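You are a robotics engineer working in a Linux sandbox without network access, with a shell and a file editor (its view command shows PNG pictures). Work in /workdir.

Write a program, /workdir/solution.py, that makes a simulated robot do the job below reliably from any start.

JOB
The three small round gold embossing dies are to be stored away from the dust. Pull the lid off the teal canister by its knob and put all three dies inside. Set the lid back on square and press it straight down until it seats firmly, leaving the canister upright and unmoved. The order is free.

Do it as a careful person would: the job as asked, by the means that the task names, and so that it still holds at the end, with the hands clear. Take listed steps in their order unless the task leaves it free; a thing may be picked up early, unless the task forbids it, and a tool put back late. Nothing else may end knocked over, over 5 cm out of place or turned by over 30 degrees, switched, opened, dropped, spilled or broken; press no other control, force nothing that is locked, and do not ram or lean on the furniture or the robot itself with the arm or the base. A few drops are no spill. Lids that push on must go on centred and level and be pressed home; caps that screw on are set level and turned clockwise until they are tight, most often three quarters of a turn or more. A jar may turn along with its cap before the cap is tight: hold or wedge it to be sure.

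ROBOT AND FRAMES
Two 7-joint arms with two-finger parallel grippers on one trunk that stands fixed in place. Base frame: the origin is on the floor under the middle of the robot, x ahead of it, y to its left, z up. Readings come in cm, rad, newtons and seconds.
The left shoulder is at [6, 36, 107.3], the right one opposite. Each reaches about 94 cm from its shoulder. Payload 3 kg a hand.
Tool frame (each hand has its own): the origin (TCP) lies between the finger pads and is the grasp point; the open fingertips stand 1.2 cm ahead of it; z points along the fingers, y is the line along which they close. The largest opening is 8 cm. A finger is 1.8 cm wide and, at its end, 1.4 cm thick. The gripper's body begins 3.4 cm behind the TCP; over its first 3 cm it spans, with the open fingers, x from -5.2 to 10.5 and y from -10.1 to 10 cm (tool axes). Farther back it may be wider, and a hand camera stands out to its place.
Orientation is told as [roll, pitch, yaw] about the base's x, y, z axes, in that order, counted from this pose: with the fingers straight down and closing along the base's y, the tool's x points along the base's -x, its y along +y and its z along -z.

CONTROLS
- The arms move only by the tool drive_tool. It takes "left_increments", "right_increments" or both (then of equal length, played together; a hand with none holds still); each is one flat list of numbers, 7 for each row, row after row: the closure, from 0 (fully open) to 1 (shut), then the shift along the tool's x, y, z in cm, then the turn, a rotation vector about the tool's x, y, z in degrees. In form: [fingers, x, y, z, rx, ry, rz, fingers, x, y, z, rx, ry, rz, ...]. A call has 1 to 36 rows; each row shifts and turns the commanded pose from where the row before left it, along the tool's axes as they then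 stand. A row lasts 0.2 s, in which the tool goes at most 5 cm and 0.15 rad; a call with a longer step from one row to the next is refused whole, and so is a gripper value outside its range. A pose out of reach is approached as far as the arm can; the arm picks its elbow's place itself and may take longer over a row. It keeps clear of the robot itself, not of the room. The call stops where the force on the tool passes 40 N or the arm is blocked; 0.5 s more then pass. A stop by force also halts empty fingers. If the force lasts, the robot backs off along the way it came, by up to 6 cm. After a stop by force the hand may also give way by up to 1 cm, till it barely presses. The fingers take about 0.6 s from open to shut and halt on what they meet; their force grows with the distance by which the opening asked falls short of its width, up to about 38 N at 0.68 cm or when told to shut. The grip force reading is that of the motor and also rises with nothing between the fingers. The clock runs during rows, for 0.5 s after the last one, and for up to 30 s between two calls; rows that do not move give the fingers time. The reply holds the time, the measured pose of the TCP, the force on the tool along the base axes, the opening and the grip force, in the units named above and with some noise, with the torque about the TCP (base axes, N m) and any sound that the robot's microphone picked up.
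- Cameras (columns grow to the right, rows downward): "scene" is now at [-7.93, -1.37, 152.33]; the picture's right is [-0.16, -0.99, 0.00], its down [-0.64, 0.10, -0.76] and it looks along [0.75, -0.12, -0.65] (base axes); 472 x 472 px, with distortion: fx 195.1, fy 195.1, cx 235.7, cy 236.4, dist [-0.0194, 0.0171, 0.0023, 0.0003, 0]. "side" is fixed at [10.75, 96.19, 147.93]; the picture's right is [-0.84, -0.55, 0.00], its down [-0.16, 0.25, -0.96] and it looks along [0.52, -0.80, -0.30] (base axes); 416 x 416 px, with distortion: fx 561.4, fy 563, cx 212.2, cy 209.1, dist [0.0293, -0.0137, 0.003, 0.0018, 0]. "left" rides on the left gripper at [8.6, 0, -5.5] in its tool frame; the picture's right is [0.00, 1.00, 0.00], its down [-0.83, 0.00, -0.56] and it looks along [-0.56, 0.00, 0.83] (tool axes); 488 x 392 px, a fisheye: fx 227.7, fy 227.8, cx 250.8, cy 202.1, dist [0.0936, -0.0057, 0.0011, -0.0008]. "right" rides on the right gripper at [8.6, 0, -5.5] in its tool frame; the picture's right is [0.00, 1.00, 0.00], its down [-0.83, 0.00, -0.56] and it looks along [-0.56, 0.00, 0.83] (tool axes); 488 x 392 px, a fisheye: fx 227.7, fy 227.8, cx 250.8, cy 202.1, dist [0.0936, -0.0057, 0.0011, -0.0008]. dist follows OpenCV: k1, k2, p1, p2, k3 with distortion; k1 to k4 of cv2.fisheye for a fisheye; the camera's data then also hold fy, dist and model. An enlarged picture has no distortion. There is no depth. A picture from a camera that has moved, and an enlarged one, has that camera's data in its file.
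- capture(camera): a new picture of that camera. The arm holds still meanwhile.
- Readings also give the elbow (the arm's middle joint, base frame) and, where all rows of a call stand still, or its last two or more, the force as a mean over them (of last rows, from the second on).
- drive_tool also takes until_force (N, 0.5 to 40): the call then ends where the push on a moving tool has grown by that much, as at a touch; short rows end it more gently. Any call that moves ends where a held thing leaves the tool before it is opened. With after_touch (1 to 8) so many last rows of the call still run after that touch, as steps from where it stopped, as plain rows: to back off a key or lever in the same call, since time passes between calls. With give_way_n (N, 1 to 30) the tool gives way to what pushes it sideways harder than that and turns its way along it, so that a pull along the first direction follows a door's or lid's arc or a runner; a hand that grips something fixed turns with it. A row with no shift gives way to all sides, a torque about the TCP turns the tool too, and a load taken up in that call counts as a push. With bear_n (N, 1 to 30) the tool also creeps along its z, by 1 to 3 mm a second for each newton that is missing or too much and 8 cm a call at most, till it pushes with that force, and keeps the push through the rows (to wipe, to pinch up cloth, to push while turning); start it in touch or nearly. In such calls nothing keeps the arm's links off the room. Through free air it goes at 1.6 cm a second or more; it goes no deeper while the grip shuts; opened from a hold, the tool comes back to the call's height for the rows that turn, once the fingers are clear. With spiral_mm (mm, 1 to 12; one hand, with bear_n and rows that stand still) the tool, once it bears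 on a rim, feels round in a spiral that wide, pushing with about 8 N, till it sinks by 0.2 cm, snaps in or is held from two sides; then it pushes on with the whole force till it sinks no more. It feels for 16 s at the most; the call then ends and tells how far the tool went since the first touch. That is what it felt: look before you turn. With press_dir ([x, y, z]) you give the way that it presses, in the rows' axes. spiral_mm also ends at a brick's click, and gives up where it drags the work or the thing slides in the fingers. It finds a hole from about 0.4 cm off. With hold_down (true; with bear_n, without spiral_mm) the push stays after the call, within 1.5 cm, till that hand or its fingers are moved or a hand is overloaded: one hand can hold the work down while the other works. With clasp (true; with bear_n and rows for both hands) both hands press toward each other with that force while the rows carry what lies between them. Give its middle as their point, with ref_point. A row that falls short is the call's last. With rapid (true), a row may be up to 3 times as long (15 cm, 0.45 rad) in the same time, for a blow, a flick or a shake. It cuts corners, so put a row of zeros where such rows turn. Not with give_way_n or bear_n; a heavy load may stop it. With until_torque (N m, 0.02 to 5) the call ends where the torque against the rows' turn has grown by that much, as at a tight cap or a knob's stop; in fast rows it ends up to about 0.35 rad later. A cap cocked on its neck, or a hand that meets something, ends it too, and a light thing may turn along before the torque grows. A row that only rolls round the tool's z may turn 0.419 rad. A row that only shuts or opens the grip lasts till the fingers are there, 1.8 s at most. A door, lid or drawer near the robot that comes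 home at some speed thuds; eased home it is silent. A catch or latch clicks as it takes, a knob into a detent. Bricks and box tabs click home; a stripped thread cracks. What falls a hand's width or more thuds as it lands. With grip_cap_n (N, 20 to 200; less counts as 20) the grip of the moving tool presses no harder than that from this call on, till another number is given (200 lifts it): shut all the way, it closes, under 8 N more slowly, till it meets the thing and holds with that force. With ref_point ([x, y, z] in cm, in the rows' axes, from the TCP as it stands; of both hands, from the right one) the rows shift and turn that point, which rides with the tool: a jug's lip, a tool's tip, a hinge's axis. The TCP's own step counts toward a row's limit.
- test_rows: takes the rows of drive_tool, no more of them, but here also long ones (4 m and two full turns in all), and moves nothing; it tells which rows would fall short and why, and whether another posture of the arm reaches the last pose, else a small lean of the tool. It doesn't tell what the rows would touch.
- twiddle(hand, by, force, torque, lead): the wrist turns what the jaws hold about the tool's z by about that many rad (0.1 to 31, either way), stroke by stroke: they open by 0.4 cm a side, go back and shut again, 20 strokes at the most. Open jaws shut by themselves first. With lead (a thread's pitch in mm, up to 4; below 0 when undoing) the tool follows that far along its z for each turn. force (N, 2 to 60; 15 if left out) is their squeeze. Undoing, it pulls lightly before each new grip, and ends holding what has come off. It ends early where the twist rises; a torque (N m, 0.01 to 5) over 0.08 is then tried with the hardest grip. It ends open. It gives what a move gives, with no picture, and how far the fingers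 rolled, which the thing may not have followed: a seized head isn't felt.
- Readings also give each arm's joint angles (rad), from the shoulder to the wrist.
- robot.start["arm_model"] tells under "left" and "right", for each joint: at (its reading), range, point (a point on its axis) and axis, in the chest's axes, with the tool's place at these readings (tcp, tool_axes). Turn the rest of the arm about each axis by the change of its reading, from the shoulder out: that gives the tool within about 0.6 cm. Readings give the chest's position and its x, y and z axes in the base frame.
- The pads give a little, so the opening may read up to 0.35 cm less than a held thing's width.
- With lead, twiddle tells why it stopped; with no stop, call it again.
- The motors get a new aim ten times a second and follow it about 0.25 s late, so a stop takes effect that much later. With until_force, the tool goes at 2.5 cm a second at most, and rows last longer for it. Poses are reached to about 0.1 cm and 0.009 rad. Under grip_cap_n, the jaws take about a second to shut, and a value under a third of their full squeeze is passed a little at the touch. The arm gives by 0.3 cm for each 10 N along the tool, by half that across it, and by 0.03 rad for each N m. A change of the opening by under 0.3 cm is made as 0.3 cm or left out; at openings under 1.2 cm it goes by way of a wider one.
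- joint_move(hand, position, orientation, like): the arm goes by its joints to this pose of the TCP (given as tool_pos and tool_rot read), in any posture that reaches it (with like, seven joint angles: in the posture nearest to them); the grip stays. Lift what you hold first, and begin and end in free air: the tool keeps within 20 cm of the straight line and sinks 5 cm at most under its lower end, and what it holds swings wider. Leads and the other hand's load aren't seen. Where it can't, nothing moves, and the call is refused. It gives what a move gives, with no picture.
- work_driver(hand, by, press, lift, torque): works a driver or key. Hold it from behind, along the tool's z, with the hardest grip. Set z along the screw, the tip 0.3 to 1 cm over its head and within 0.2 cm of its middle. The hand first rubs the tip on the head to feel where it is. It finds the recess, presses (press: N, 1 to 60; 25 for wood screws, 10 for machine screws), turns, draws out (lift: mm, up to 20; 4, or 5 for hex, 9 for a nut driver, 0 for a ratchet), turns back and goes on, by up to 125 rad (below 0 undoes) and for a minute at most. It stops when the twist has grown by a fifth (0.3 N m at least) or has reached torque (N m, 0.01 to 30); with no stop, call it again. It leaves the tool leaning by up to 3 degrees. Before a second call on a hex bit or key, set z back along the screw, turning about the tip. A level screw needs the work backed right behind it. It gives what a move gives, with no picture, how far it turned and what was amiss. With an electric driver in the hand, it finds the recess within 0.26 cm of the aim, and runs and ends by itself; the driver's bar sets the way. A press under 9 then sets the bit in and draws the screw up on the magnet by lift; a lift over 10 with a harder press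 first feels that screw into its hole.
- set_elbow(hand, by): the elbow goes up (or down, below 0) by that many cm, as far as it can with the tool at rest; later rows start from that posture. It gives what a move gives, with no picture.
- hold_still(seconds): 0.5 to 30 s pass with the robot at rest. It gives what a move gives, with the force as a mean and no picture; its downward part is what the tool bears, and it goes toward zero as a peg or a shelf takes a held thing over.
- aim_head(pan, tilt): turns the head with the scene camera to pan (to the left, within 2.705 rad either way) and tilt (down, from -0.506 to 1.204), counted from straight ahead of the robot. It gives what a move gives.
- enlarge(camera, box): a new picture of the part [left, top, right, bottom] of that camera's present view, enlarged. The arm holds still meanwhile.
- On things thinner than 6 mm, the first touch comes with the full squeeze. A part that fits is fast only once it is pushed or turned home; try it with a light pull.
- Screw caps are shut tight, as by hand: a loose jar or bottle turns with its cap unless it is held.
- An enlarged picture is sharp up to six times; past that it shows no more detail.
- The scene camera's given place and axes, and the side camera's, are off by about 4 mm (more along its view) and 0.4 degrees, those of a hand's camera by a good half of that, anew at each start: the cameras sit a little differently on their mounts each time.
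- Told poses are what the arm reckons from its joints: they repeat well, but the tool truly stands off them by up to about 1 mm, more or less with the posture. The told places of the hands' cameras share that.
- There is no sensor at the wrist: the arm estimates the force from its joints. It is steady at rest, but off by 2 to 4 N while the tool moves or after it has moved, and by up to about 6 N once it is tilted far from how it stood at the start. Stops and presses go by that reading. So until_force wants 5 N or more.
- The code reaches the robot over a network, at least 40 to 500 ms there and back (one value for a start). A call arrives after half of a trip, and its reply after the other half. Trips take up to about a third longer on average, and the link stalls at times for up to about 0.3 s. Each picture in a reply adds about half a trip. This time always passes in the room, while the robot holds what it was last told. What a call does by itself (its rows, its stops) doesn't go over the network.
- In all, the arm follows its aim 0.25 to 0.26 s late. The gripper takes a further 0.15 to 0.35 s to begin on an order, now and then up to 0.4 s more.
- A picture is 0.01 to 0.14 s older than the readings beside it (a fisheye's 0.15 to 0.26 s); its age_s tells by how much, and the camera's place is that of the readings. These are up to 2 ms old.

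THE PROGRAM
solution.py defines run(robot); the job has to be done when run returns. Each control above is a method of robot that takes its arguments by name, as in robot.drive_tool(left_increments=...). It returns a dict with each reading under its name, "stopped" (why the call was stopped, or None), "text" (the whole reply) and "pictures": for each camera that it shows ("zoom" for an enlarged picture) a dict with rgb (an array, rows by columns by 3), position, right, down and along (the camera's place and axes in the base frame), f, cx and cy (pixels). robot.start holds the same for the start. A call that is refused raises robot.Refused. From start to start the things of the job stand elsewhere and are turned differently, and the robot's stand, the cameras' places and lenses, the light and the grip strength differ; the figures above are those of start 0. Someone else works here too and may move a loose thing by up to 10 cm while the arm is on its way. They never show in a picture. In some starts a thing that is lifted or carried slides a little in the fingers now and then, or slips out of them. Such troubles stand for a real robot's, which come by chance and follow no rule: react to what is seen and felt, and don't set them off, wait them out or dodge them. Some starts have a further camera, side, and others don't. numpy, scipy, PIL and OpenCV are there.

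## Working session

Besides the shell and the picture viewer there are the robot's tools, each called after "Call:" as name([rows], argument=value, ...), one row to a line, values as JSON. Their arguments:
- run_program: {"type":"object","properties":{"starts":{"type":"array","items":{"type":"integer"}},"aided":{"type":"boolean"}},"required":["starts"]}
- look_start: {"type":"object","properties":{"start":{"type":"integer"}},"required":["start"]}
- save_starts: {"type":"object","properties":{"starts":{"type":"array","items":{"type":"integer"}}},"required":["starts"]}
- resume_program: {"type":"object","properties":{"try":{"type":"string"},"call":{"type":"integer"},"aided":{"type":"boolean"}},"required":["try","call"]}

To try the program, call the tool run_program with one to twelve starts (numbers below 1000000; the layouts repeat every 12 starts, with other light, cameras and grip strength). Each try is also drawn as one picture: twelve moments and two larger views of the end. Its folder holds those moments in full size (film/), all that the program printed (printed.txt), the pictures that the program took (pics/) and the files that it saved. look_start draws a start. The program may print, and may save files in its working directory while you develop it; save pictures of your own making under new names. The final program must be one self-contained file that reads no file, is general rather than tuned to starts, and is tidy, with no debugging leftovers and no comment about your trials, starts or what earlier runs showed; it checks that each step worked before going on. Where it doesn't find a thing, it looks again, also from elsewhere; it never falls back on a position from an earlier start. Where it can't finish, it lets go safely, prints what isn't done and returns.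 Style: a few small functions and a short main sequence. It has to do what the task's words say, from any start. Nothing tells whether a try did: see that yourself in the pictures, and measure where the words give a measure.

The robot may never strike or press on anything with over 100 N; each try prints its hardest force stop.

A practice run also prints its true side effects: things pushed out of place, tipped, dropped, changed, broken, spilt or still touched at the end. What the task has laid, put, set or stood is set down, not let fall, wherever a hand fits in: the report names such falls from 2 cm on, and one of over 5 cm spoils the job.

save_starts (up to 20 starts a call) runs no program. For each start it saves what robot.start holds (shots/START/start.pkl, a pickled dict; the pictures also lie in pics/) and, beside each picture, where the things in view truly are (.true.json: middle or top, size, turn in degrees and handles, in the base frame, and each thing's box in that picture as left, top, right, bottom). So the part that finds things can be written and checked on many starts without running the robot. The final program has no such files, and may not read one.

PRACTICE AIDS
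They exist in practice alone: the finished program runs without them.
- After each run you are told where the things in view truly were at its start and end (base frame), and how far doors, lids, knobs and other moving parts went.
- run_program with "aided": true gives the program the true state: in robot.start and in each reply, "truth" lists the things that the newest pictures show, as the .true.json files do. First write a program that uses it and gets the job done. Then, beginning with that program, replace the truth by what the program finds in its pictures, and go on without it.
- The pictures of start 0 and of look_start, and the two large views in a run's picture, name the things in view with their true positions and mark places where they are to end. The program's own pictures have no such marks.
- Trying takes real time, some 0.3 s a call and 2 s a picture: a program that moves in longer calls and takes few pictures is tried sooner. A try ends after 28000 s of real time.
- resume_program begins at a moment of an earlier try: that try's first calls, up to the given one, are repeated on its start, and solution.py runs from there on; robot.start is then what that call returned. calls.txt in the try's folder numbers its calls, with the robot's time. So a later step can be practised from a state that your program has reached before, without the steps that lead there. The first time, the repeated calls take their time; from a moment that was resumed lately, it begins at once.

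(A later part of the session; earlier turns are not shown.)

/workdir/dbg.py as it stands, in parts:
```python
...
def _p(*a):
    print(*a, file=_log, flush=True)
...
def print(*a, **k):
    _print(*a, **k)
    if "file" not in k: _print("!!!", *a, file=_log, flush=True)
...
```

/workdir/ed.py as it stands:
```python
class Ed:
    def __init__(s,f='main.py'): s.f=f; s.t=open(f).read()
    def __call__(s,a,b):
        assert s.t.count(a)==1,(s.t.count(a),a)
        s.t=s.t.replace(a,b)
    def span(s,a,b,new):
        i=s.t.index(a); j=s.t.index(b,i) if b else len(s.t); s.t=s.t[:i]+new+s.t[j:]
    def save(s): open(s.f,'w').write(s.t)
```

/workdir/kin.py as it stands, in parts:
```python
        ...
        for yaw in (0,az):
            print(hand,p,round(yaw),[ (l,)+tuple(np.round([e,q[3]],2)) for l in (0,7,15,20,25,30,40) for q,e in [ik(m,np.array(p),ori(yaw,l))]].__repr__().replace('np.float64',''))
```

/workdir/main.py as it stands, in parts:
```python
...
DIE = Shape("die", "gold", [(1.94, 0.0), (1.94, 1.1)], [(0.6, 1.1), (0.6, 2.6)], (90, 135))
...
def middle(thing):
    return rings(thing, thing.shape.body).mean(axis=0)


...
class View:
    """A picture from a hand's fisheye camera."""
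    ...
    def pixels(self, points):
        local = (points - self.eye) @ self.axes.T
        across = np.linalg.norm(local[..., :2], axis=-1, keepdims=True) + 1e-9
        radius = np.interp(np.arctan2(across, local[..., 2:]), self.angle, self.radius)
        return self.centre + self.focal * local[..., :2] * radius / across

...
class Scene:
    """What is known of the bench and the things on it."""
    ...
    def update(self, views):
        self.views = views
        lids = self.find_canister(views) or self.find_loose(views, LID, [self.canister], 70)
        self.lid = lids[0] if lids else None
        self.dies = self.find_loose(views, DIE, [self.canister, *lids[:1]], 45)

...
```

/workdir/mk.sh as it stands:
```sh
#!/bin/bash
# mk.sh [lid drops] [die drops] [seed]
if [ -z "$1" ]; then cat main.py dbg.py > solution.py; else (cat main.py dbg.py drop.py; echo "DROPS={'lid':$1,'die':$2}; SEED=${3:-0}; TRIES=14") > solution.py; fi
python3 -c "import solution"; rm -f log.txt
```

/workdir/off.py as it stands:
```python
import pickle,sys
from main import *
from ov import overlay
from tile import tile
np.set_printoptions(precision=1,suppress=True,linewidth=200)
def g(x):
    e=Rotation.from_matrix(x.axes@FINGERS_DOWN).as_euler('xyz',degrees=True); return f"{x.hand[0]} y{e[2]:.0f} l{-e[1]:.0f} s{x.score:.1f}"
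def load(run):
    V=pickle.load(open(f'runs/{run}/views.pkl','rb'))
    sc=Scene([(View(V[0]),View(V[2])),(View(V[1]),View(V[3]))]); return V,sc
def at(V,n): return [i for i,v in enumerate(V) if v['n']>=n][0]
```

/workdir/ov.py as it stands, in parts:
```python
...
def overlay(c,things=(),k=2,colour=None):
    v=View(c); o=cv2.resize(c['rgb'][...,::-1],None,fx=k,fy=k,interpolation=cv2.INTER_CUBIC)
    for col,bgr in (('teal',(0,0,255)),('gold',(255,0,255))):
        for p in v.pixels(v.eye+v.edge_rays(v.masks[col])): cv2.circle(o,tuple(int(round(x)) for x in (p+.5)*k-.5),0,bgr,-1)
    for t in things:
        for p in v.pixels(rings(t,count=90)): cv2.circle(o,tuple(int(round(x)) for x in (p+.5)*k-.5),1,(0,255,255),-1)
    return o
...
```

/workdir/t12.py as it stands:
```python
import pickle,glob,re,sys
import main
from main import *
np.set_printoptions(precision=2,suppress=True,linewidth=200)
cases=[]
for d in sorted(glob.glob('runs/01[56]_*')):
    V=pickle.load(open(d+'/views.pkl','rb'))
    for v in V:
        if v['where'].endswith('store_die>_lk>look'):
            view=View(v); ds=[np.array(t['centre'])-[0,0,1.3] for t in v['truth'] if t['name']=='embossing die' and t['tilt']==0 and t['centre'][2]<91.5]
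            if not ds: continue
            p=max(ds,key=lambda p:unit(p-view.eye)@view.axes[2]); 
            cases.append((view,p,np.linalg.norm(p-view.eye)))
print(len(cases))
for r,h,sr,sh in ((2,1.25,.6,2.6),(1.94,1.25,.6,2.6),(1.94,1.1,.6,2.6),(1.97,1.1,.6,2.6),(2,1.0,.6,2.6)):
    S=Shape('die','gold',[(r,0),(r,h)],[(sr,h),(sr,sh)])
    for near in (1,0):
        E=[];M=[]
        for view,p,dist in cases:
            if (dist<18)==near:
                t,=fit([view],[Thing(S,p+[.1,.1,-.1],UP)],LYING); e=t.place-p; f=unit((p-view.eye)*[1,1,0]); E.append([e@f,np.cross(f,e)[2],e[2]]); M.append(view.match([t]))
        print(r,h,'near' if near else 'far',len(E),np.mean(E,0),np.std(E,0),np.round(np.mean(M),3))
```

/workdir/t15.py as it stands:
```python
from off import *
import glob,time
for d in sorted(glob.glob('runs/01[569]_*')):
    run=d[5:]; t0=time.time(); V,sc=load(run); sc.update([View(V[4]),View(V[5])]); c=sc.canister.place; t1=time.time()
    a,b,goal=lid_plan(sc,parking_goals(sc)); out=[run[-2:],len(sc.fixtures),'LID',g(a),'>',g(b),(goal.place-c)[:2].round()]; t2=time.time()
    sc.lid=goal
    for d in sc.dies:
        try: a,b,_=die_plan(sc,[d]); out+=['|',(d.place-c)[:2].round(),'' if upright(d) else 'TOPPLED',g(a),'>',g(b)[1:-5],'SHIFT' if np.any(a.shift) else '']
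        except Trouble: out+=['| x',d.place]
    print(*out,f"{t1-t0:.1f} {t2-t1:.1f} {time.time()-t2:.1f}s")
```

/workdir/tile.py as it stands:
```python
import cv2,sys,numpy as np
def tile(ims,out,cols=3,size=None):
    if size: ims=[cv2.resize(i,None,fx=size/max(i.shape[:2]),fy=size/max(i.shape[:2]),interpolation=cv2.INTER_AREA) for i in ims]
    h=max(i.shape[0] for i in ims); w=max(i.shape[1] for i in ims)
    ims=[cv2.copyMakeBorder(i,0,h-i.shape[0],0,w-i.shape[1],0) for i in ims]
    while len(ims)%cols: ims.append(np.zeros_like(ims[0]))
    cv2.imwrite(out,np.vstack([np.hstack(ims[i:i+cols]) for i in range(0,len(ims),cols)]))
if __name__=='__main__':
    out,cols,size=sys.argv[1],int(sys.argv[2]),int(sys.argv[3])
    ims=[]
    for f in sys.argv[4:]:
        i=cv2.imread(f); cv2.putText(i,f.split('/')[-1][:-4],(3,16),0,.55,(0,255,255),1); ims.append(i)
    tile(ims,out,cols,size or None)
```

```bash
cd /workdir && python3 - <<'E'
from ed import Ed
r=Ed()
r("gold = (g > 1.5 * b) & (r > 0.95 * g) & (g > 0.6 * r) & (r > 0.12)","gold = (g > 1.5 * b) & (r > 0.95 * g) & (g - b > 0.6 * (r - b)) & (r > 0.12)")
r.save()
E
time python3 t15.py; cat ov.py; cat t16.py
```

```text
24 752 LID r y26 l21 s19.2 > r y9 l15 s17.0 [  1. -22.] | [-6. 18.]  l y-31 l-0 s21.3 >  y-28 l28   | [-13.  -5.]  r y25 l8 s20.5 >  y25 l21   | [ 6. 22.]  l y-26 l22 s18.5 >  y-28 l28   2.4 0.2 0.1s
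25 870 LID r y24 l7 s21.2 > r y5 l-0 s18.9 [  3. -23.] | [-5. 16.]  l y-54 l-0 s20.9 >  y-19 l15   | [-13. -11.]  r y20 l-0 s21.3 >  y24 l7   | [-16.  11.]  r y54 l-0 s20.4 >  y24 l7   3.2 0.6 0.3s
27 949 LID r y30 l14 s18.7 > r y11 l8 s17.7 [  2. -25.] | [-3. 14.]  l y-60 l-0 s20.5 >  y-25 l15   | [-14. -19.]  r y20 l-0 s21.3 >  y31 l21   | [-14.   7.]  l y-25 l-0 s21.2 >  y-25 l15   3.2 0.5 0.2s
28 849 LID r y19 l7 s21.4 > r y2 l-0 s19.1 [  2. -22.] | [-16.  -9.]  r y16 l-0 s21.5 >  y19 l7   | [-11.   5.]  r y-19 l8 s19.0 >  y19 l7   | [-2. 21.]  r y18 l15 s19.5 >  y19 l7   2.8 0.4 0.2s
29 769 LID r y19 l7 s21.4 > r y2 l-0 s19.2 [  2. -22.] | [-6. 24.]  l y-21 l-0 s21.3 >  y-21 l37   | [-15.  16.]  r y35 l-0 s20.8 >  y19 l7   | [-15.  -2.]  r y7 l-0 s21.1 >  y19 l7   2.7 0.5 0.2s
30 783 LID r y25 l21 s19.0 > r y7 l15 s17.2 [  3. -24.] | [-6. 24.]  l y-11 l-0 s21.6 >  y-28 l28   | [-16.  -7.]  r y25 l-0 s21.2 >  y25 l21   | [-8. 15.]  l y-34 l-0 s21.2 >  y-28 l28   2.3 0.3 0.2s
31 1053 LID r y31 l6 s20.4 > r y12 l-0 s17.1 [  3. -25.] | [-10. -19.]  r y-10 l-0 s21.0 >  y31 l6   | [-14.   2.]  l y-15 l8 s20.2 >  y-12 l7   | [-4. 13.]  l y-63 l8 s19.4 >  y-12 l7   3.2 0.5 0.3s
32 986 LID r y15 l7 s21.5 > r y12 l-0 s18.8 [  2. -23.] | [-19.  -7.]  r y13 l-0 s21.6 >  y15 l7   | [-14.   6.]  r y-6 l-0 s20.9 >  y15 l7   | [-7. 13.]  r y-48 l-0 s20.1 >  y15 l7   3.8 0.5 0.2s
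33 772 LID r y26 l21 s19.1 > r y10 l15 s17.2 [  1. -20.] | [-4. 23.]  l y-12 l-0 s21.2 >  y-28 l29   | [-16.  15.]  l y-21 l-0 s21.3 >  y-28 l29   | [-10.  -7.]  r y23 l8 s19.7 >  y26 l21   2.3 0.2 0.2s
34 1088 LID r y31 l6 s20.7 > r y27 l-0 s18.5 [  3. -25.] | [-10.   5.]  l y-27 l8 s18.4 >  y-12 l7   | [-17. -15.]  r y26 l-0 s21.1 >  y31 l6   | [-4. 14.]  l y-47 l8 s19.9 >  y-12 l7   3.4 0.7 0.3s
35 644 LID r y22 l14 s19.2 > r y4 l8 s18.5 [  3. -23.] | [-19.  16.]  r y38 l-0 s20.7 >  y22 l21   | [-11.  -6.]  r y20 l8 s19.6 >  y22 l21   | [-6. 25.]  l y-15 l-0 s21.5 >  y-32 l36   2.9 0.3 0.2s
38 853 LID r y20 l7 s21.3 > r y3 l-0 s19.1 [  1. -20.] | [ 3. 14.]  l y-71 l8 s18.8 >  y-22 l21   | [-14.  11.]  r y-11 l-0 s20.4 >  y20 l7   | [-11.  -7.]  r y32 l8 s20.2 >  y20 l7   2.8 0.4 0.2s
36 685 LID r y26 l21 s18.6 > r y10 l15 s17.1 [  0. -20.] | [-6. 18.]  l y-31 l-0 s21.3 >  y-28 l28   | [-13.  -4.]  r y26 l8 s20.5 >  y26 l28   | [ 6. 23.]  l y-26 l22 s18.6 >  y-28 l28   2.2 0.2 0.1s
44 915 LID r y16 l8 s21.5 > r y12 l-0 s18.7 [  2. -23.] | [-19.  -7.]  r y13 l-0 s21.6 >  y15 l8   | [-14.   6.]  r y-6 l-0 s20.9 >  y15 l8   | [-7. 13.]  r y-48 l-0 s20.1 >  y15 l8   2.6 0.3 0.2s
46 1130 LID r y32 l6 s20.4 > r y12 l-0 s18.3 [  3. -25.] | [-17. -16.]  r y26 l-0 s21.1 >  y31 l6   | [-4. 14.]  l y-62 l8 s19.9 >  y-12 l7   | [-10.   4.]  l y-27 l8 s18.2 >  y-12 l7   2.6 0.5 0.2s
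47 681 LID r y22 l15 s19.2 > r y7 l8 s17.9 [  1. -19.] | [-6. 25.]  l y-15 l-0 s21.5 >  y-32 l36   | [-11.  -6.]  r y20 l8 s20.1 >  y22 l22   | [-19.  15.]  r y38 l-0 s20.7 >  y22 l22   2.2 0.2 0.1s
import pickle,sys
from main import *
from tile import tile
def overlay(c,things=(),k=2,colour=None):
    v=View(c); o=cv2.resize(c['rgb'][...,::-1],None,fx=k,fy=k,interpolation=cv2.INTER_CUBIC)
    for col,bgr in (('teal',(0,0,255)),('gold',(255,0,255))):
        for p in v.pixels(v.eye+v.edge_rays(v.masks[col])): cv2.circle(o,tuple(int(round(x)) for x in (p+.5)*k-.5),0,bgr,-1)
    for t in things:
        for p in v.pixels(rings(t,count=90)): cv2.circle(o,tuple(int(round(x)) for x in (p+.5)*k-.5),1,(0,255,255),-1)
    return o
if __name__=='__main__':
    V=pickle.load(open(f'runs/{sys.argv[1]}/views.pkl','rb'))
    ims=[overlay(V[int(i)]) for i in sys.argv[2:]]
    tile(ims,'v/a.png',min(len(ims),2 if len(ims)<5 else 3),640 if len(ims)<5 else 460)
from off import *
import glob
def norm(rgb):
    image = cv2.GaussianBlur(rgb.astype(np.float32), (0, 0), 0.7); light = image.sum(axis=2)
    low, high = np.percentile(light, [65, 95]); return image/np.median(image[(light >= low) & (light <= high)], axis=0)
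np.set_printoptions(precision=2)
R={'up':[],'top':[],'false':[]}; crops=[]
for d in sorted(glob.glob('runs/01[569]_*')):
    V=pickle.load(open(d+'/views.pkl','rb')); seen=set()
    for i,v in enumerate(V):
        if 'look_from' not in v['where']: continue
        T=[t for w in V[max(i-1,0):i+2] for t in w['truth'] if t['name']=='embossing die']
        view=View(v); im=norm(v['rgb']); n,lab=cv2.connectedComponents(cv2.dilate(np.uint8(view.masks['gold']),disc(1)))
        for l in range(1,n):
            m=(lab==l)&view.masks['gold']; sp=np.argwhere(m); ray=unit(view.rays(sp).mean(0)); p=view.eye+ray*(91-view.eye[2])/ray[2]
            area=len(sp)*((view.eye[2]-90)/ray[2]/view.focal[0])**2/1.94**2
            if not(ray[2]<-.35 and .5<area<40 and 45<p[0]<92 and -65<p[1]<48): continue
            key=(d,v['position'][1]>0,*np.round(p[:2]/3))
            if key in seen: continue
            seen.add(key)
            t=min(T,key=lambda t:np.linalg.norm(np.array(t['centre'])-p),default=None)
            k='false' if t is None or np.linalg.norm(np.array(t['centre'])-p)>4.5 else 'up' if t['tilt']<20 else 'top'
            px=im[m]; R[k].append((d[-2:],p[:2].round(),round(area,1),np.percentile((px[:,1]-px[:,2])/(px[:,0]-px[:,2]),[10,50]).round(2),np.median(px,0).round(2)))
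for k in R:
    a=np.array([r[3] for r in R[k]]); print(k,len(a),a.min(0),np.median(a,0),a.max(0))
np.set_printoptions(precision=2)
for r in sorted(R['up'],key=lambda r:r[3][1])[:3]: print('up',*r)
for r in sorted(R['top'],key=lambda r:r[3][1])[:2]: print('top',*r)
for r in sorted(R['false'],key=lambda r:-r[3][1])[:14]: print('false',*r)
real	0m54.616s
user	0m56.517s
sys	0m2.032s
```

```bash
cd /workdir && sed -i "s/\[(sr,h),(sr,sh)\])/[(sr,h),(sr,sh)],())/; s/for r,h,sr,sh in .*/for r,h,sr,sh in ((1.94,1.1,.6,2.6),):/" t12.py && python3 t12.py; cat > t17.py <<'E'
from off import *
import glob
for run in ['019_start36','019_start44','019_start46','019_start47']:
    V,sc=load(run)
    idx=[i for i,v in enumerate(V[:-1]) if 'survey' in v['where'] and 'survey' in V[i+1]['where'] and v['position'][1]>0 and V[i+1]['position'][1]<0]
    last=None
    for i in idx:
        T={(t['name'][-3:],*np.round(t['centre']).tolist(),t['tilt']) for w in V[i:i+2] for t in w['truth'] if t['name'] in('lid','embossing die')}
        key=(frozenset(T),round(V[i]['position'][1]))
        if key==last: continue
        last=key
        try: sc.update([View(V[i]),View(V[i+1])])
        except Trouble as e: print(run,i,e); continue
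        print(run,V[i]['n'],'T',sorted(T),'\n      lid',sc.lid and (sc.lid.place,round(sc.lid.axis[2],1)),'dies',[(middle(d),round(d.axis[2],1)) for d in sc.dies])
E
python3 t17.py | cut -c1-230 | sed 's/array//g; s/np.float64//g' | head -90
```

```text
84
1.94 1.1 near 40 [ 0.02 -0.02 -0.01] [0.06 0.04 0.05] 0.905
1.94 1.1 far 44 [ 0.04 -0.08 -0.1 ] [0.1  0.07 0.03] 0.897
019_start36 9 T [('die', 69.0, -6.0, 91.0, 0), ('die', 75.0, 16.0, 91.0, 0), ('die', 88.0, 21.0, 91.0, 0)] 
      lid (([ 81.5,  -1.8, 104. ]), (1.0)) dies [(([75.2, 16.3, 90.4]), (1.0)), (([68.7, -6.1, 90.4]), (1.0)), (([87.9, 20.7, 90.4]), (1.0))]
019_start36 22 T [('die', 69.0, -6.0, 91.0, 0), ('die', 75.0, 16.0, 91.0, 0), ('die', 88.0, 21.0, 91.0, 0), ('lid', 66.0, -39.0, 92.0, 154)] 
      lid (([ 66.1, -39.7,  92.9]), (-0.6)) dies [(([75.1, 16.4, 90.4]), (1.0)), (([68.8, -6.1, 90.4]), (1.0)), (([87.9, 20.9, 90.5]), (1.0))]
019_start36 42 T [('die', 75.0, 16.0, 91.0, 0), ('die', 80.0, -2.0, 92.0, 7), ('die', 88.0, 21.0, 91.0, 0), ('lid', 66.0, -39.0, 92.0, 154)] 
      lid (([ 66.1, -39.7,  92.9]), (-0.6)) dies [(([75.2, 16.3, 90.4]), (1.0)), (([87.7, 20.9, 90.4]), (1.0))]
019_start36 51 T [('die', 72.0, 12.0, 91.0, 0), ('die', 80.0, -2.0, 92.0, 7), ('die', 88.0, 21.0, 91.0, 0), ('lid', 66.0, -39.0, 92.0, 154)] 
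      lid (([ 66.1, -39.7,  92.9]), (-0.6)) dies [(([87.8, 20.9, 90.5]), (1.0)), (([72.7, 11.4, 90.4]), (1.0))]
019_start36 63 T [('die', 61.0, 9.0, 91.0, 0), ('die', 80.0, -2.0, 92.0, 7), ('die', 88.0, 21.0, 91.0, 0), ('lid', 66.0, -39.0, 92.0, 154)] 
      lid (([ 66.1, -39.7,  92.9]), (-0.6)) dies [(([87.8, 20.9, 90.5]), (1.0)), (([61.1,  8.4, 90.4]), (1.0))]
019_start36 75 T [('die', 74.0, 1.0, 91.0, 0), ('die', 80.0, -2.0, 92.0, 7), ('die', 88.0, 21.0, 91.0, 0), ('lid', 66.0, -39.0, 92.0, 154)] 
      lid (([ 66.1, -39.7,  92.9]), (-0.6)) dies [(([87.8, 20.9, 90.5]), (1.0)), (([74.1,  1.4, 90.4]), (1.0))]
019_start36 87 T [('die', 73.0, 2.0, 91.0, 135), ('die', 80.0, -2.0, 92.0, 7), ('die', 88.0, 21.0, 91.0, 0), ('lid', 66.0, -39.0, 92.0, 154)] 
      lid (([ 66.1, -39.7,  92.9]), (-0.6)) dies [(([73.5,  2.1, 91.8]), (-0.7)), (([87.9, 21. , 90.5]), (1.0))]
019_start36 118 T [('die', 73.0, 2.0, 91.0, 135), ('die', 80.0, -2.0, 92.0, 7), ('die', 88.0, 21.0, 91.0, 0), ('lid', 66.0, -39.0, 92.0, 164)] 
      lid (([ 66.4, -39.2,  92.8]), (-0.7)) dies [(([73.5,  2. , 91.8]), (-0.7)), (([87.8, 20.8, 90.4]), (1.0))]
019_start36 129 T [('die', 73.0, 2.0, 91.0, 135), ('die', 80.0, -2.0, 92.0, 7), ('die', 88.0, 21.0, 91.0, 0), ('lid', 67.0, -40.0, 92.0, 180)] 
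      lid (([ 66.9, -40.6,  92.9]), (-1.0)) dies [(([73.5,  2. , 91.8]), (-0.7)), (([87.8, 21. , 90.5]), (1.0))]
019_start36 250 T [('die', 73.0, 2.0, 91.0, 135), ('die', 80.0, -2.0, 92.0, 7), ('die', 88.0, 21.0, 91.0, 0), ('lid', 67.0, -41.0, 92.0, 180)] 
      lid (([ 66.9, -40.7,  92.8]), (-1.0)) dies [(([73.5,  2. , 91.8]), (-0.7)), (([88. , 21. , 90.5]), (1.0))]
019_start44 9 T [('die', 58.0, -24.0, 91.0, 0), ('die', 62.0, -11.0, 91.0, 0), ('die', 69.0, -4.0, 91.0, 0), ('lid', 76.0, -17.0, 105.0, 7)] 
      lid (([ 76.2, -16.7, 103.8]), (1.0)) dies [(([ 57.6, -23.6,  90.2]), (1.0)), (([ 61.8, -11.2,  90.2]), (1.0)), (([69.4, -3.6, 90.2]), (1.0))]
019_start44 22 T [('die', 58.0, -24.0, 91.0, 0), ('die', 62.0, -11.0, 91.0, 0), ('die', 69.0, -4.0, 91.0, 0), ('lid', 77.0, -37.0, 92.0, 0)] 
      lid (([ 77.3, -36.6,  90.9]), (1.0)) dies [(([ 57.6, -23.6,  90.2]), (1.0)), (([69.3, -3.6, 90.2]), (1.0)), (([ 61.8, -11.1,  90.2]), (1.0))]
019_start44 33 T [('die', 62.0, -11.0, 91.0, 0), ('die', 63.0, -30.0, 91.0, 0), ('die', 69.0, -4.0, 91.0, 0), ('lid', 77.0, -37.0, 92.0, 0)] 
      lid (([ 77.3, -36.6,  90.9]), (1.0)) dies [(([69.3, -3.6, 90.2]), (1.0)), (([ 62.8, -30. ,  90.2]), (1.0)), (([ 61.8, -11.1,  90.2]), (1.0))]
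019_start44 45 T [('die', 62.0, -11.0, 91.0, 0), ('die', 68.0, -24.0, 92.0, 90), ('die', 69.0, -4.0, 91.0, 0), ('lid', 77.0, -37.0, 92.0, 0)] 
      lid (([ 77.2, -36.6,  90.9]), (1.0)) dies [(([ 68.3, -24.6,  91.6]), (0.0)), (([69.3, -3.6, 90.2]), (1.0)), (([ 61.8, -11.1,  90.2]), (1.0))]
019_start44 63 T [('die', 68.0, -24.0, 92.0, 90), ('die', 69.0, -4.0, 91.0, 0), ('die', 75.0, -17.0, 92.0, 7), ('lid', 77.0, -37.0, 92.0, 0)] 
      lid (([ 77.3, -36.6,  90.9]), (1.0)) dies [(([ 68.4, -24.7,  91.6]), (0.0)), (([69.3, -3.7, 90.2]), (1.0))]
019_start44 75 T [('die', 68.0, -24.0, 92.0, 90), ('die', 72.0, -10.0, 91.0, 0), ('die', 75.0, -17.0, 92.0, 7), ('lid', 77.0, -37.0, 92.0, 0)] 
      lid (([ 77.3, -36.6,  90.9]), (1.0)) dies [(([ 68.2, -24.4,  91.6]), (0.1)), (([71.7, -9.7, 90.2]), (1.0))]
019_start44 87 T [('die', 56.0, 37.0, 2.0, 90), ('die', 72.0, -10.0, 91.0, 0), ('die', 75.0, -17.0, 92.0, 7), ('lid', 77.0, -37.0, 92.0, 0)] 
      lid (([ 77.3, -36.6,  90.9]), (1.0)) dies [(([71.8, -9.7, 90.2]), (1.0))]
019_start46 9 T [('die', 54.0, -12.0, 91.0, 0), ('die', 61.0, 8.0, 91.0, 0), ('die', 67.0, 17.0, 91.0, 0)] 
      lid (([ 71.2,   3.4, 104.1]), (1.0)) dies [(([ 53.8, -12.3,  90.6]), (1.0)), (([66.9, 16.9, 90.6]), (1.0)), (([61.1,  7.8, 90.6]), (1.0))]
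019_start46 33 T [('die', 59.0, -16.0, 91.0, 0), ('die', 61.0, 8.0, 91.0, 0), ('die', 67.0, 17.0, 91.0, 0)] 
      lid (([ 72.2, -15.3,  91.2]), (1.0)) dies [(([ 59.1, -15.3,  90.6]), (1.0)), (([66.9, 16.9, 90.6]), (1.0)), (([61.1,  7.8, 90.6]), (1.0))]
019_start46 45 T [('die', 61.0, 8.0, 91.0, 0), ('die', 66.0, -2.0, 91.0, 0), ('die', 67.0, 17.0, 91.0, 0)] 
      lid (([ 72.2, -15.3,  91.2]), (1.0)) dies [(([61. ,  8.1, 90.6]), (1.0)), (([66.8, 16.9, 90.6]), (1.0)), (([66.4, -2.1, 90.6]), (1.0))]
019_start46 69 T [('die', 61.0, 8.0, 91.0, 0), ('die', 66.0, -2.0, 91.0, 0), ('die', 70.0, 3.0, 92.0, 7)] 
      lid (([ 72.2, -15.3,  91.2]), (1.0)) dies [(([61. ,  8.2, 90.6]), (1.0)), (([66.5, -2.1, 90.6]), (1.0))]
019_start46 81 T [('die', 64.0, 9.0, 91.0, 0), ('die', 66.0, -2.0, 91.0, 0), ('die', 70.0, 3.0, 92.0, 7)] 
      lid (([ 72.2, -15.3,  91.2]), (1.0)) dies [(([66.4, -2. , 90.6]), (1.0)), (([63.8,  9.6, 90.6]), (1.0))]
019_start46 93 T [('die', 62.0, 11.0, 91.0, 0), ('die', 66.0, -2.0, 91.0, 0), ('die', 70.0, 3.0, 92.0, 7)] 
      lid (([ 72.2, -15.3,  91.2]), (1.0)) dies [(([62.1, 11. , 90.6]), (1.0)), (([66.5, -2. , 90.6]), (1.0))]
019_start46 105 T [('die', 66.0, -2.0, 91.0, 0), ('die', 68.0, 4.0, 92.0, 0), ('die', 72.0, 6.0, 92.0, 135)] 
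      lid (([ 72.2, -15.3,  91.2]), (1.0)) dies [(([66.4, -2. , 90.6]), (1.0))]
019_start47 9 T [('die', 62.0, 8.0, 91.0, 0), ('die', 70.0, -13.0, 91.0, 0), ('die', 76.0, 18.0, 91.0, 0)] 
      lid (([ 81.2,  -6.8, 104. ]), (1.0)) dies [(([75.3, 18. , 90.5]), (1.0)), (([ 70. , -12.8,  90.5]), (1.0)), (([62.2,  8.2, 90.5]), (1.0))]
019_start47 36 T [('die', 70.0, -13.0, 91.0, 0), ('die', 72.0, -2.0, 91.0, 0), ('die', 76.0, 18.0, 91.0, 0)] 
      lid (([ 79.4, -21.9,  91.3]), (1.0)) dies [(([72.1, -2. , 90.5]), (1.0)), (([75.4, 18.1, 90.5]), (1.0)), (([ 70.1, -12.8,  90.5]), (1.0))]
019_start47 48 T [('die', 72.0, -2.0, 91.0, 0), ('die', 74.0, -10.0, 91.0, 0), ('die', 76.0, 18.0, 91.0, 0)] 
      lid (([ 79.4, -22. ,  91.3]), (1.0)) dies [(([72.1, -2. , 90.5]), (1.0)), (([75.3, 18. , 90.5]), (1.0)), (([74.2, -9.6, 90.5]), (1.0))]
019_start47 60 T [('die', 72.0, -2.0, 91.0, 0), ('die', 74.0, -10.0, 91.0, 0), ('die', 76.0, 7.0, 91.0, 0)] 
      lid (([ 79.4, -22. ,  91.3]), (1.0)) dies [(([76.3,  7.3, 90.5]), (1.0)), (([72. , -1.8, 90.5]), (1.0)), (([74.2, -9.7, 90.5]), (1.0))]
019_start47 72 T [('die', 72.0, -2.0, 91.0, 0), ('die', 74.0, -10.0, 91.0, 0), ('die', 76.0, 8.0, 91.0, 0)] 
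      lid (([ 79.4, -22. ,  91.3]), (1.0)) dies [(([75.6,  8. , 90.5]), (1.0)), (([72. , -2. , 90.5]), (1.0)), (([74.2, -9.6, 90.5]), (1.0))]
019_start47 90 T [('die', 72.0, -2.0, 91.0, 0), ('die', 74.0, -10.0, 91.0, 0), ('die', 80.0, -7.0, 92.0, 7)] 
      lid (([ 79.3, -22. ,  91.3]), (1.0)) dies [(([72. , -1.8, 90.5]), (1.0)), (([74.2, -9.6, 90.5]), (1.0))]
019_start47 102 T [('die', 70.0, -2.0, 91.0, 135), ('die', 74.0, -10.0, 91.0, 0), ('die', 80.0, -7.0, 92.0, 7)] 
      lid (([ 79.3, -22. ,  91.3]), (1.0)) dies [(([70.4, -2.1, 91.9]), (-0.7)), (([74.1, -9.7, 90.5]), (1.0))]
```

```bash
cd /workdir && python3 - <<'E'
from ed import Ed
r=Ed('dbg.py')
r('''    if not any(x in w for x in ("find_", "update")) and not (things[0].shape is DIE and abs(things[0].axis[2] - .0) < 1e-6 or abs(things[0].axis[2] + .7314) < 1e-3):''','''    if not any(x in w for x in ("find_", "update", "lying")):''')
r('''_update = Scene.update''','''_la = Scene.look_at
def _look_at(self, view, thing):
    t = _la(self, view, thing)
    _p("      seen", f"{t.shape.name} {t.place} {t.axis}")
    return t
Scene.look_at = _look_at
_update = Scene.update''')
r.save()
r=Ed('summ.py')
r("if m[4].endswith('grasp') and truth:","if m[4].endswith('grasp') and truth:")
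r("k='lid' if 'lid' in m[4] else 'die'","k='lid' if 'lid' in m[4] or 'knob' in m[4] else 'die'")
r.save()
E
./mk.sh; cat > t18.py <<'E'
from off import *
V,sc=load('019_start36'); ims=[]
for n in (22,118):
    i=at(V,n); sc.update([View(V[i]),View(V[i+1])]); print(sc.lid.place,sc.lid.axis,[t for t in V[i+1]['truth'] if t['name']=='lid'])
    o=overlay(V[i+1],[sc.lid],4); c=(View(V[i+1]).pixels(sc.lid.place)*4).astype(int)
    ims.append(o[c[1]-150:c[1]+150,c[0]-150:c[0]+150])
    ims.append(cv2.resize(V[i+1]['rgb'][...,::-1],None,fx=4,fy=4,interpolation=cv2.INTER_CUBIC)[c[1]-150:c[1]+150,c[0]-150:c[0]+150])
tile(ims,'v/a.png',4,300)
E
python3 t18.py
```

```text
[ 66.1 -39.7  92.9] [ 0.5 -0.6 -0.6] [{'name': 'lid', 'centre': [66.3, -39.2, 92.3], 'size': [11.2, 11.2, 4.4], 'yaw': 42.0, 'tilt': 154, 'foot_top_z': [87.8, 96.8], 'handles': [[66.9, -38.7, 90.7]]}]
[ 66.4 -39.2  92.8] [ 0.6 -0.5 -0.7] [{'name': 'lid', 'centre': [66.4, -39.0, 92.3], 'size': [11.2, 11.2, 4.4], 'yaw': 42.0, 'tilt': 164, 'foot_top_z': [87.9, 96.6], 'handles': [[66.9, -39.1, 90.6]]}]
```

View /workdir/v/a.png

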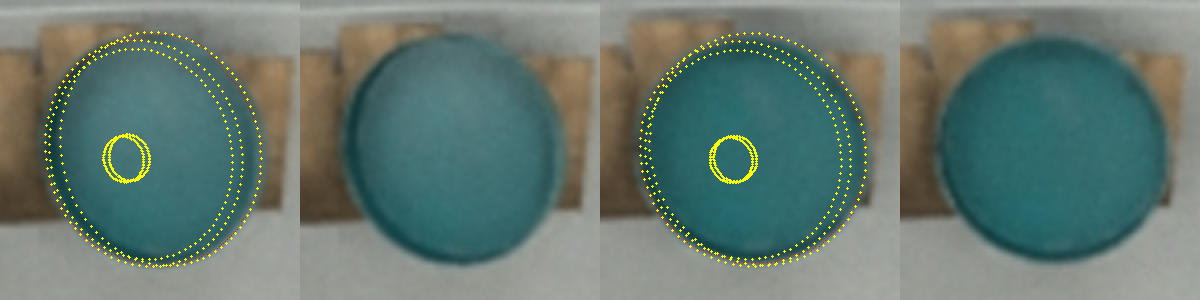

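```bash
cd /workdir && python3 summ.py 015 016 | grep -o "^[0-9]*_start[0-9]*\|#[0-9]*:[^#]*SLIP[^#]*" | cut -c1-200
```

```text
015_start24
015_start25
#21:row 6 SLIP @[74.0, -30.0, 96.0] 
015_start27
015_start28
#91:row 2 SLIP @[78.0, -34.0, 99.0] 
015_start29
#53:thud, row 6 SLIP @[62.0, 4.0, 112.0] 
015_start30
#44:row 5 SLIP @[65.0, -9.0, 109.0] 
016_start31
016_start32
016_start33
#35:row 5 SLIP @[66.0, 13.0, 109.0] 
#47:row 5 SLIP @[66.0, 13.0, 108.0] 
016_start34
016_start35
016_start38
```

Call:
run_program(starts=[48,49,50,51,52,53], aided=true)

```text
start 48: the program ran to its end; ended at 196 s after 101 calls; force stops 0; side effects: none; picture: runs/021_start48/film.png
truly, at the start (base frame, cm): canister middle [82.2, -1.8, 97.3], turned -90.0 degrees; embossing die middle [87.5, 20.9, 91.3], turned -124.0 degrees; embossing die middle [68.6, -6.1, 91.3], turned 124.0 degrees; embossing die middle [74.9, 16.5, 91.3], turned 125.0 degrees
truly, at the end (base frame, cm): canister middle [81.9, -2.0, 97.3], turned -90.0 degrees; embossing die middle [81.2, 0.2, 92.8], turned 60.0 degrees; embossing die middle [79.6, -2.5, 91.9], turned 129.0 degrees; embossing die middle [81.7, -5.3, 92.8], turned -149.0 degrees; blank tag middle [68.0, -33.8, 90.4], turned -91.0 degrees; blank tag middle [68.0, -33.8, 90.1], turned -92.0 degrees; blank tag middle [68.0, -40.6, 90.4], turned -89.0 degrees; blank tag middle [68.0, -27.0, 90.4], turned -92.0 degrees; blank tag middle [68.0, -40.6, 90.1], turned -93.0 degrees; blank tag middle [68.0, -27.0, 90.1], turned -87.0 degrees; blank tag middle [68.0, -47.4, 90.4], turned -91.0 degrees; blank tag middle [68.0, -47.4, 90.1], turned -87.0 degrees; gift card board middle [76.0, 33.0, 91.0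], turned -95.0 degrees; gift card board middle [76.0, 32.9, 90.7], turned -90.0 degrees; gift card board middle [76.0, 32.7, 90.4], turned -87.0 degrees; gift card board middle [76.0, 32.8, 90.1], turned -86.0 degrees
truly, parts that move: hot embosser lever turns from 0 (shut) to 90 (open) degrees: -0 at the start, -0 to -0 on the way, -0 at the end; hot embosser ram slides from -2 (shut) to 41 (open) mm: -0 at the start, -0 to -0 on the way, -0 at the end; hot embosser switch turns from 0 (shut) to 48 (open) degrees: -0 at the start, -0 to -0 on the way, -0 at the end; top grey drawer cabinet drawer slides from 0 (shut) to 315 (open) mm: 0 at the start, 0 to 0 on the way, 0 at the end; tag punch ram slides from -2 (shut) to 23 (open) mm: -0 at the start, -0 to -0 on the way, -0 at the end; tag punch lever turns from 0 (shut) to 70 (open) degrees: -0 at the start, -0 to -0 on the way, -0 at the end; second grey drawer cabinet drawer slides from 0 (shut) to 315 (open) mm: 0 at the start, 0 to 0 on the way, 0 at the end; top blue drawer cabinet drawer slides from 0 (shut) to 315 (open) mm: 0 at the start, 0 to 0 on the way, 0 at the end

start 49: the program ran to its end; ended at 175 s after 101 calls; force stops 0; side effects: none; picture: runs/021_start49/film.png
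truly, at the start (base frame, cm): canister middle [72.2, -6.8, 97.3], turned -90.0 degrees; embossing die middle [66.6, 9.0, 91.3], turned 174.0 degrees; embossing die middle [58.1, -17.6, 91.3], turned -106.0 degrees; embossing die middle [55.1, 3.4, 91.3], turned -151.0 degrees; lid middle [71.3, -6.8, 104.8], turned -90.0 degrees; hot embosser lever middle [88.4, -7.2, 119.3], turned to -0.0 degrees (shut 0.0, open 90.0); blank tag middle [58.0, -32.0, 90.4], turned -92.0 degrees; blank tag middle [58.0, -32.0, 90.1], turned -87.0 degrees
truly, at the end (base frame, cm): canister middle [72.4, -7.3, 97.3], turned -90.0 degrees; embossing die middle [72.5, -9.9, 92.2], turned 177.0 degrees; embossing die middle [70.2, -7.0, 91.9], turned -99.0 degrees; embossing die middle [72.6, -4.9, 92.3], turned -175.0 degrees; blank tag middle [58.0, -32.0, 90.4], turned -92.0 degrees; blank tag middle [58.0, -32.0, 90.1], turned -87.0 degrees; blank tag middle [58.0, -38.8, 90.4], turned -91.0 degrees; blank tag middle [58.0, -38.8, 90.1], turned -92.0 degrees; blank tag middle [58.0, -45.6, 90.4], turned -89.0 degrees; gift card board middle [66.0, 28.0, 91.0], turned -95.0 degrees; blank tag middle [58.0, -45.6, 90.1], turned -93.0 degrees; gift card board middle [66.0, 28.0, 90.7], turned -90.0 degrees; gift card board middle [66.0, 27.7, 90.4], turned -87.0 degrees; gift card board middle [66.0, 27.8, 90.1], turned -86.0 degrees; lid middle [71.5, -7.3, 104.8], turned -104.0 degrees; blank tag middle [58.0, -52.4, 90.4], turned -91.0 degrees
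truly, parts that move: hot embosser lever turns from 0 (shut) to 90 (open) degrees: -0 at the start, -0 to -0 on the way, -0 at the end; tag punch lever turns from 0 (shut) to 70 (open) degrees: -0 at the start, -0 to -0 on the way, -0 at the end; tag punch ram slides from -2 (shut) to 23 (open) mm: -0 at the start, -0 to -0 on the way, -0 at the end; hot embosser ram slides from -2 (shut) to 41 (open) mm: -0 at the start, -0 to -0 on the way, -0 at the end; hot embosser switch turns from 0 (shut) to 48 (open) degrees: -0 at the start, -0 to -0 on the way, -0 at the end; top grey drawer cabinet drawer slides from 0 (shut) to 315 (open) mm: 0 at the start, 0 to 0 on the way, 0 at the end; second grey drawer cabinet drawer slides from 0 (shut) to 315 (open) mm: 0 at the start, 0 to 0 on the way, 0 at the end; top blue drawer cabinet drawer slides from 0 (shut) to 315 (open) mm: 0 at the start, 0 to 0 on the way, 0 at the end

start 50: the program ran to its end; ended at 173 s after 101 calls; force stops 0; side effects: none; picture: runs/021_start50/film.png
truly, at the start (base frame, cm): canister middle [72.2, -11.8, 97.3], turned -90.0 degrees; embossing die middle [74.0, 2.4, 91.3], turned -179.0 degrees; embossing die middle [60.6, -19.3, 91.3], turned -66.0 degrees; embossing die middle [57.2, -1.2, 91.3], turned 160.0 degrees; gift card board middle [66.0, 23.0, 91.0], turned -95.0 degrees; lid middle [71.3, -11.8, 104.8], turned -90.0 degrees; gift card board middle [66.0, 23.0, 90.7], turned -90.0 degrees; gift card board middle [66.0, 22.7, 90.4], turned -87.0 degrees; gift card board middle [66.0, 22.8, 90.1], turned -86.0 degrees; hot embosser lever middle [88.4, -12.2, 119.3], turned to -0.0 degrees (shut 0.0, open 90.0); blank tag middle [58.0, -37.0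, 90.4], turned -92.0 degrees; blank tag middle [58.0, -37.0, 90.1], turned -87.0 degrees; blank tag middle [58.0, -43.8, 90.4], turned -91.0 degrees; blank tag middle [58.0, -43.8, 90.1], turned -92.0 degrees
truly, at the end (base frame, cm): canister middle [72.2, -12.2, 97.3], turned -91.0 degrees; embossing die middle [71.3, -14.8, 92.8], turned -153.0 degrees; embossing die middle [75.7, -12.2, 92.7], turned -131.0 degrees; embossing die middle [69.9, -11.7, 91.9], turned -166.0 degrees; lid middle [71.3, -12.2, 104.8], turned -90.0 degrees; blank tag middle [58.0, -37.0, 90.4], turned -92.0 degrees; blank tag middle [58.0, -37.0, 90.1], turned -87.0 degrees; blank tag middle [58.0, -43.8, 90.4], turned -91.0 degrees; blank tag middle [58.0, -43.8, 90.1], turned -92.0 degrees; gift card board middle [66.0, 23.0, 91.0], turned -95.0 degrees; gift card board middle [66.0, 23.0, 90.7], turned -90.0 degrees; blank tag middle [58.0, -50.6, 90.4], turned -89.0 degrees; gift card board middle [66.0, 22.7, 90.4], turned -87.0 degrees; blank tag middle [58.0, -50.6, 90.1], turned -93.0 degrees; gift card board middle [66.0, 22.8, 90.1], turned -86.0 degrees; hot embosser lever middle [88.4, -12.2, 119.3], turned to -0.0 degrees (shut 0.0, open 90.0)
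truly, parts that move: hot embosser lever turns from 0 (shut) to 90 (open) degrees: -0 at the start, -0 to -0 on the way, -0 at the end; moisture meter on button slides from 0 (shut) to 4 (open) mm: -0 at the start, -0 to -0 on the way, -0 at the end; tag punch lever turns from 0 (shut) to 70 (open) degrees: -0 at the start, -0 to -0 on the way, -0 at the end; tag punch ram slides from -2 (shut) to 23 (open) mm: -0 at the start, -0 to -0 on the way, -0 at the end; hot embosser ram slides from -2 (shut) to 41 (open) mm: -0 at the start, -0 to -0 on the way, -0 at the end; hot embosser switch turns from 0 (shut) to 48 (open) degrees: -0 at the start, -0 to -0 on the way, -0 at the end; top grey drawer cabinet drawer slides from 0 (shut) to 315 (open) mm: 0 at the start, 0 to 0 on the way, 0 at the end; top blue drawer cabinet drawer slides from 0 (shut) to 315 (open) mm: 0 at the start, 0 to 0 on the way, 0 at the end

start 51: the program ran to its end; ended at 198 s after 120 calls; force stops 0; side effects: none; picture: runs/021_start51/film.png
truly, at the start (base frame, cm): canister middle [77.2, 3.2, 97.3], turned -90.0 degrees; embossing die middle [73.1, 17.7, 91.3], turned -161.0 degrees; embossing die middle [62.3, -15.5, 91.3], turned 126.0 degrees; embossing die middle [61.9, 10.3, 91.3], turned 177.0 degrees; lid middle [76.3, 3.2, 104.8], turned -90.0 degrees; blank tag middle [63.0, -22.0, 90.4], turned -92.0 degrees; blank tag middle [63.0, -22.0, 90.1], turned -87.0 degrees; blank tag middle [63.0, -28.8, 90.4], turned -91.0 degrees; blank tag middle [63.0, -28.8, 90.1], turned -92.0 degrees; blank tag middle [63.0, -35.6, 90.4], turned -89.0 degrees; blank tag middle [63.0, -35.6, 90.1], turned -93.0 degrees
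truly, at the end (base frame, cm): canister middle [77.1, 3.0, 97.3], turned -90.0 degrees; embossing die middle [74.8, 2.5, 91.9], turned -120.0 degrees; embossing die middle [79.2, 6.2, 92.5], turned 148.0 degrees; embossing die middle [77.3, 1.0, 92.3], turned 90.0 degrees; blank tag middle [63.0, -35.6, 90.4], turned -89.0 degrees; blank tag middle [63.0, -35.6, 90.1], turned -93.0 degrees; blank tag middle [63.0, -28.8, 90.4], turned -91.0 degrees; blank tag middle [63.0, -28.8, 90.1], turned -92.0 degrees; blank tag middle [63.0, -42.4, 90.4], turned -91.0 degrees; blank tag middle [63.0, -42.4, 90.1], turned -87.0 degrees; blank tag middle [63.0, -22.0, 90.4], turned -92.0 degrees; blank tag middle [63.0, -22.0, 90.1], turned -87.0 degrees; gift card board middle [71.0, 38.0, 91.0], turned -95.0 degrees; gift card board middle [71.0, 37.9, 90.7], turned -90.0 degrees; gift card board middle [71.0, 37.7, 90.4], turned -87.0 degrees; gift card board middle [71.0, 37.8, 90.1], turned -86.0 degrees
truly, parts that move: tag punch lever turns from 0 (shut) to 70 (open) degrees: -0 at the start, -0 to -0 on the way, -0 at the end; hot embosser lever turns from 0 (shut) to 90 (open) degrees: -0 at the start, -0 to -0 on the way, -0 at the end; hot embosser ram slides from -2 (shut) to 41 (open) mm: -0 at the start, -0 to -0 on the way, -0 at the end; hot embosser switch turns from 0 (shut) to 48 (open) degrees: -0 at the start, -0 to -0 on the way, -0 at the end; top grey drawer cabinet drawer slides from 0 (shut) to 315 (open) mm: 0 at the start, 0 to 0 on the way, 0 at the end; tag punch ram slides from -2 (shut) to 23 (open) mm: -0 at the start, -0 to -0 on the way, -0 at the end; top blue drawer cabinet drawer slides from 0 (shut) to 315 (open) mm: 0 at the start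, 0 to 0 on the way, 0 at the end; second blue drawer cabinet drawer slides from 0 (shut) to 315 (open) mm: 0 at the start, 0 to 0 on the way, 0 at the end
open_canister: the load slipped out of the fingers
store_dies: the die is not where it was
store_dies: the load slipped out of the fingers

start 52: the program ran to its end; ended at 321 s after 148 calls; force stops 0; side effects: none; picture: runs/021_start52/film.png
truly, at the start (base frame, cm): canister middle [77.2, -11.8, 97.3], turned -90.0 degrees; embossing die middle [73.9, 8.8, 91.3], turned 3.0 degrees; embossing die middle [60.6, -20.7, 91.3], turned 23.0 degrees; embossing die middle [64.9, -7.5, 91.3], turned 84.0 degrees; gift card board middle [71.0, 23.0, 91.0], turned -95.0 degrees; gift card board middle [71.0, 23.0, 90.7], turned -90.0 degrees; gift card board middle [71.0, 22.7, 90.4], turned -87.0 degrees; gift card board middle [71.0, 22.8, 90.1], turned -86.0 degrees; blank tag middle [63.0, -37.0, 90.4], turned -92.0 degrees; blank tag middle [63.0, -37.0, 90.1], turned -87.0 degrees; lid middle [76.3, -11.8, 104.8], turned -90.0 degrees; blank tag middle [63.0, -43.8, 90.4], turned -91.0 degrees; blank tag middle [63.0, -43.8, 90.1], turned -92.0 degrees; blank tag middle [63.0, -50.6, 90.4], turned -89.0 degrees; blank tag middle [63.0, -50.6, 90.1], turned -93.0 degrees; blank tag middle [63.0, -57.4, 90.4], turned -91.0 degrees
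truly, at the end (base frame, cm): canister middle [77.0, -11.7, 97.3], turned -90.0 degrees; embossing die middle [78.2, -14.6, 92.4], turned 103.0 degrees; embossing die middle [74.7, -11.4, 91.9], turned 11.0 degrees; embossing die middle [77.4, -9.2, 92.9], turned 116.0 degrees; blank tag middle [63.0, -37.0, 90.4], turned -92.0 degrees; blank tag middle [63.0, -37.0, 90.1], turned -87.0 degrees; blank tag middle [63.0, -43.8, 90.4], turned -91.0 degrees; blank tag middle [63.0, -43.8, 90.1], turned -92.0 degrees; lid middle [76.2, -11.7, 104.8], turned -90.0 degrees; blank tag middle [63.0, -50.6, 90.4], turned -89.0 degrees; blank tag middle [63.0, -50.6, 90.1], turned -93.0 degrees; gift card board middle [71.0, 23.0, 91.0], turned -95.0 degrees; gift card board middle [71.0, 23.0, 90.7], turned -90.0 degrees; gift card board middle [71.0, 22.7, 90.4], turned -87.0 degrees; gift card board middle [71.0, 22.8, 90.1], turned -86.0 degrees; blank tag middle [63.0, -57.4, 90.4], turned -91.0 degrees
truly, parts that move: tag punch lever turns from 0 (shut) to 70 (open) degrees: -0 at the start, -0 to -0 on the way, -0 at the end; hot embosser lever turns from 0 (shut) to 90 (open) degrees: -0 at the start, -0 to -0 on the way, -0 at the end; hot embosser ram slides from -2 (shut) to 41 (open) mm: -0 at the start, -0 to -0 on the way, -0 at the end; hot embosser switch turns from 0 (shut) to 48 (open) degrees: -0 at the start, -0 to -0 on the way, -0 at the end; top grey drawer cabinet drawer slides from 0 (shut) to 315 (open) mm: 0 at the start, 0 to 0 on the way, 0 at the end; tag punch ram slides from -2 (shut) to 23 (open) mm: -0 at the start, -0 to -0 on the way, -0 at the end; second grey drawer cabinet drawer slides from 0 (shut) to 315 (open) mm: 0 at the start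, 0 to 0 on the way, 0 at the end; top blue drawer cabinet drawer slides from 0 (shut) to 315 (open) mm: 0 at the start, 0 to 0 on the way, 0 at the end
store_dies: the load slipped out of the fingers
store_dies: the load slipped out of the fingers
store_dies: the load slipped out of the fingers
store_dies: the load slipped out of the fingers

start 53: the program ran to its end; ended at 197 s after 101 calls; force stops 0; side effects: none; picture: runs/021_start53/film.png
truly, at the start (base frame, cm): canister middle [77.2, -11.8, 97.3], turned -90.0 degrees; embossing die middle [71.0, 11.7, 91.3], turned 4.0 degrees; embossing die middle [61.9, -13.5, 91.3], turned 112.0 degrees; embossing die middle [61.3, 3.4, 91.3], turned 175.0 degrees; gift card board middle [71.0, 23.0, 91.0], turned -95.0 degrees; gift card board middle [71.0, 23.0, 90.7], turned -90.0 degrees; gift card board middle [71.0, 22.7, 90.4], turned -87.0 degrees; gift card board middle [71.0, 22.8, 90.1], turned -86.0 degrees; lid middle [76.3, -11.8, 104.8], turned -90.0 degrees; blank tag middle [63.0, -37.0, 90.4], turned -92.0 degrees; blank tag middle [63.0, -37.0, 90.1], turned -87.0 degrees
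truly, at the end (base frame, cm): canister middle [76.9, -11.8, 97.3], turned -89.0 degrees; embossing die middle [76.8, -14.5, 92.8], turned 79.0 degrees; embossing die middle [74.7, -11.0, 91.9], turned 128.0 degrees; embossing die middle [80.8, -12.5, 92.7], turned 3.0 degrees; blank tag middle [63.0, -37.0, 90.4], turned -92.0 degrees; blank tag middle [63.0, -37.0, 90.1], turned -87.0 degrees; blank tag middle [63.0, -43.8, 90.4], turned -91.0 degrees; blank tag middle [63.0, -43.8, 90.1], turned -92.0 degrees; lid middle [76.0, -11.8, 104.7], turned -90.0 degrees; blank tag middle [63.0, -50.6, 90.4], turned -89.0 degrees; blank tag middle [63.0, -50.6, 90.1], turned -93.0 degrees; gift card board middle [71.0, 23.0, 91.0], turned -95.0 degrees; gift card board middle [71.0, 23.0, 90.7], turned -90.0 degrees; gift card board middle [71.0, 22.7, 90.4], turned -87.0 degrees; gift card board middle [71.0, 22.8, 90.1], turned -86.0 degrees; blank tag middle [63.0, -57.4, 90.4], turned -91.0 degrees
truly, parts that move: tag punch lever turns from 0 (shut) to 70 (open) degrees: -0 at the start, -0 to -0 on the way, -0 at the end; hot embosser lever turns from 0 (shut) to 90 (open) degrees: -0 at the start, -0 to -0 on the way, -0 at the end; hot embosser ram slides from -2 (shut) to 41 (open) mm: -0 at the start, -0 to -0 on the way, -0 at the end; hot embosser switch turns from 0 (shut) to 48 (open) degrees: -0 at the start, -0 to -0 on the way, -0 at the end; top grey drawer cabinet drawer slides from 0 (shut) to 315 (open) mm: 0 at the start, 0 to 0 on the way, 0 at the end; tag punch ram slides from -2 (shut) to 23 (open) mm: -0 at the start, -0 to -0 on the way, -0 at the end; second grey drawer cabinet drawer slides from 0 (shut) to 315 (open) mm: 0 at the start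, 0 to 0 on the way, 0 at the end; top blue drawer cabinet drawer slides from 0 (shut) to 315 (open) mm: 0 at the start, 0 to 0 on the way, 0 at the end
```

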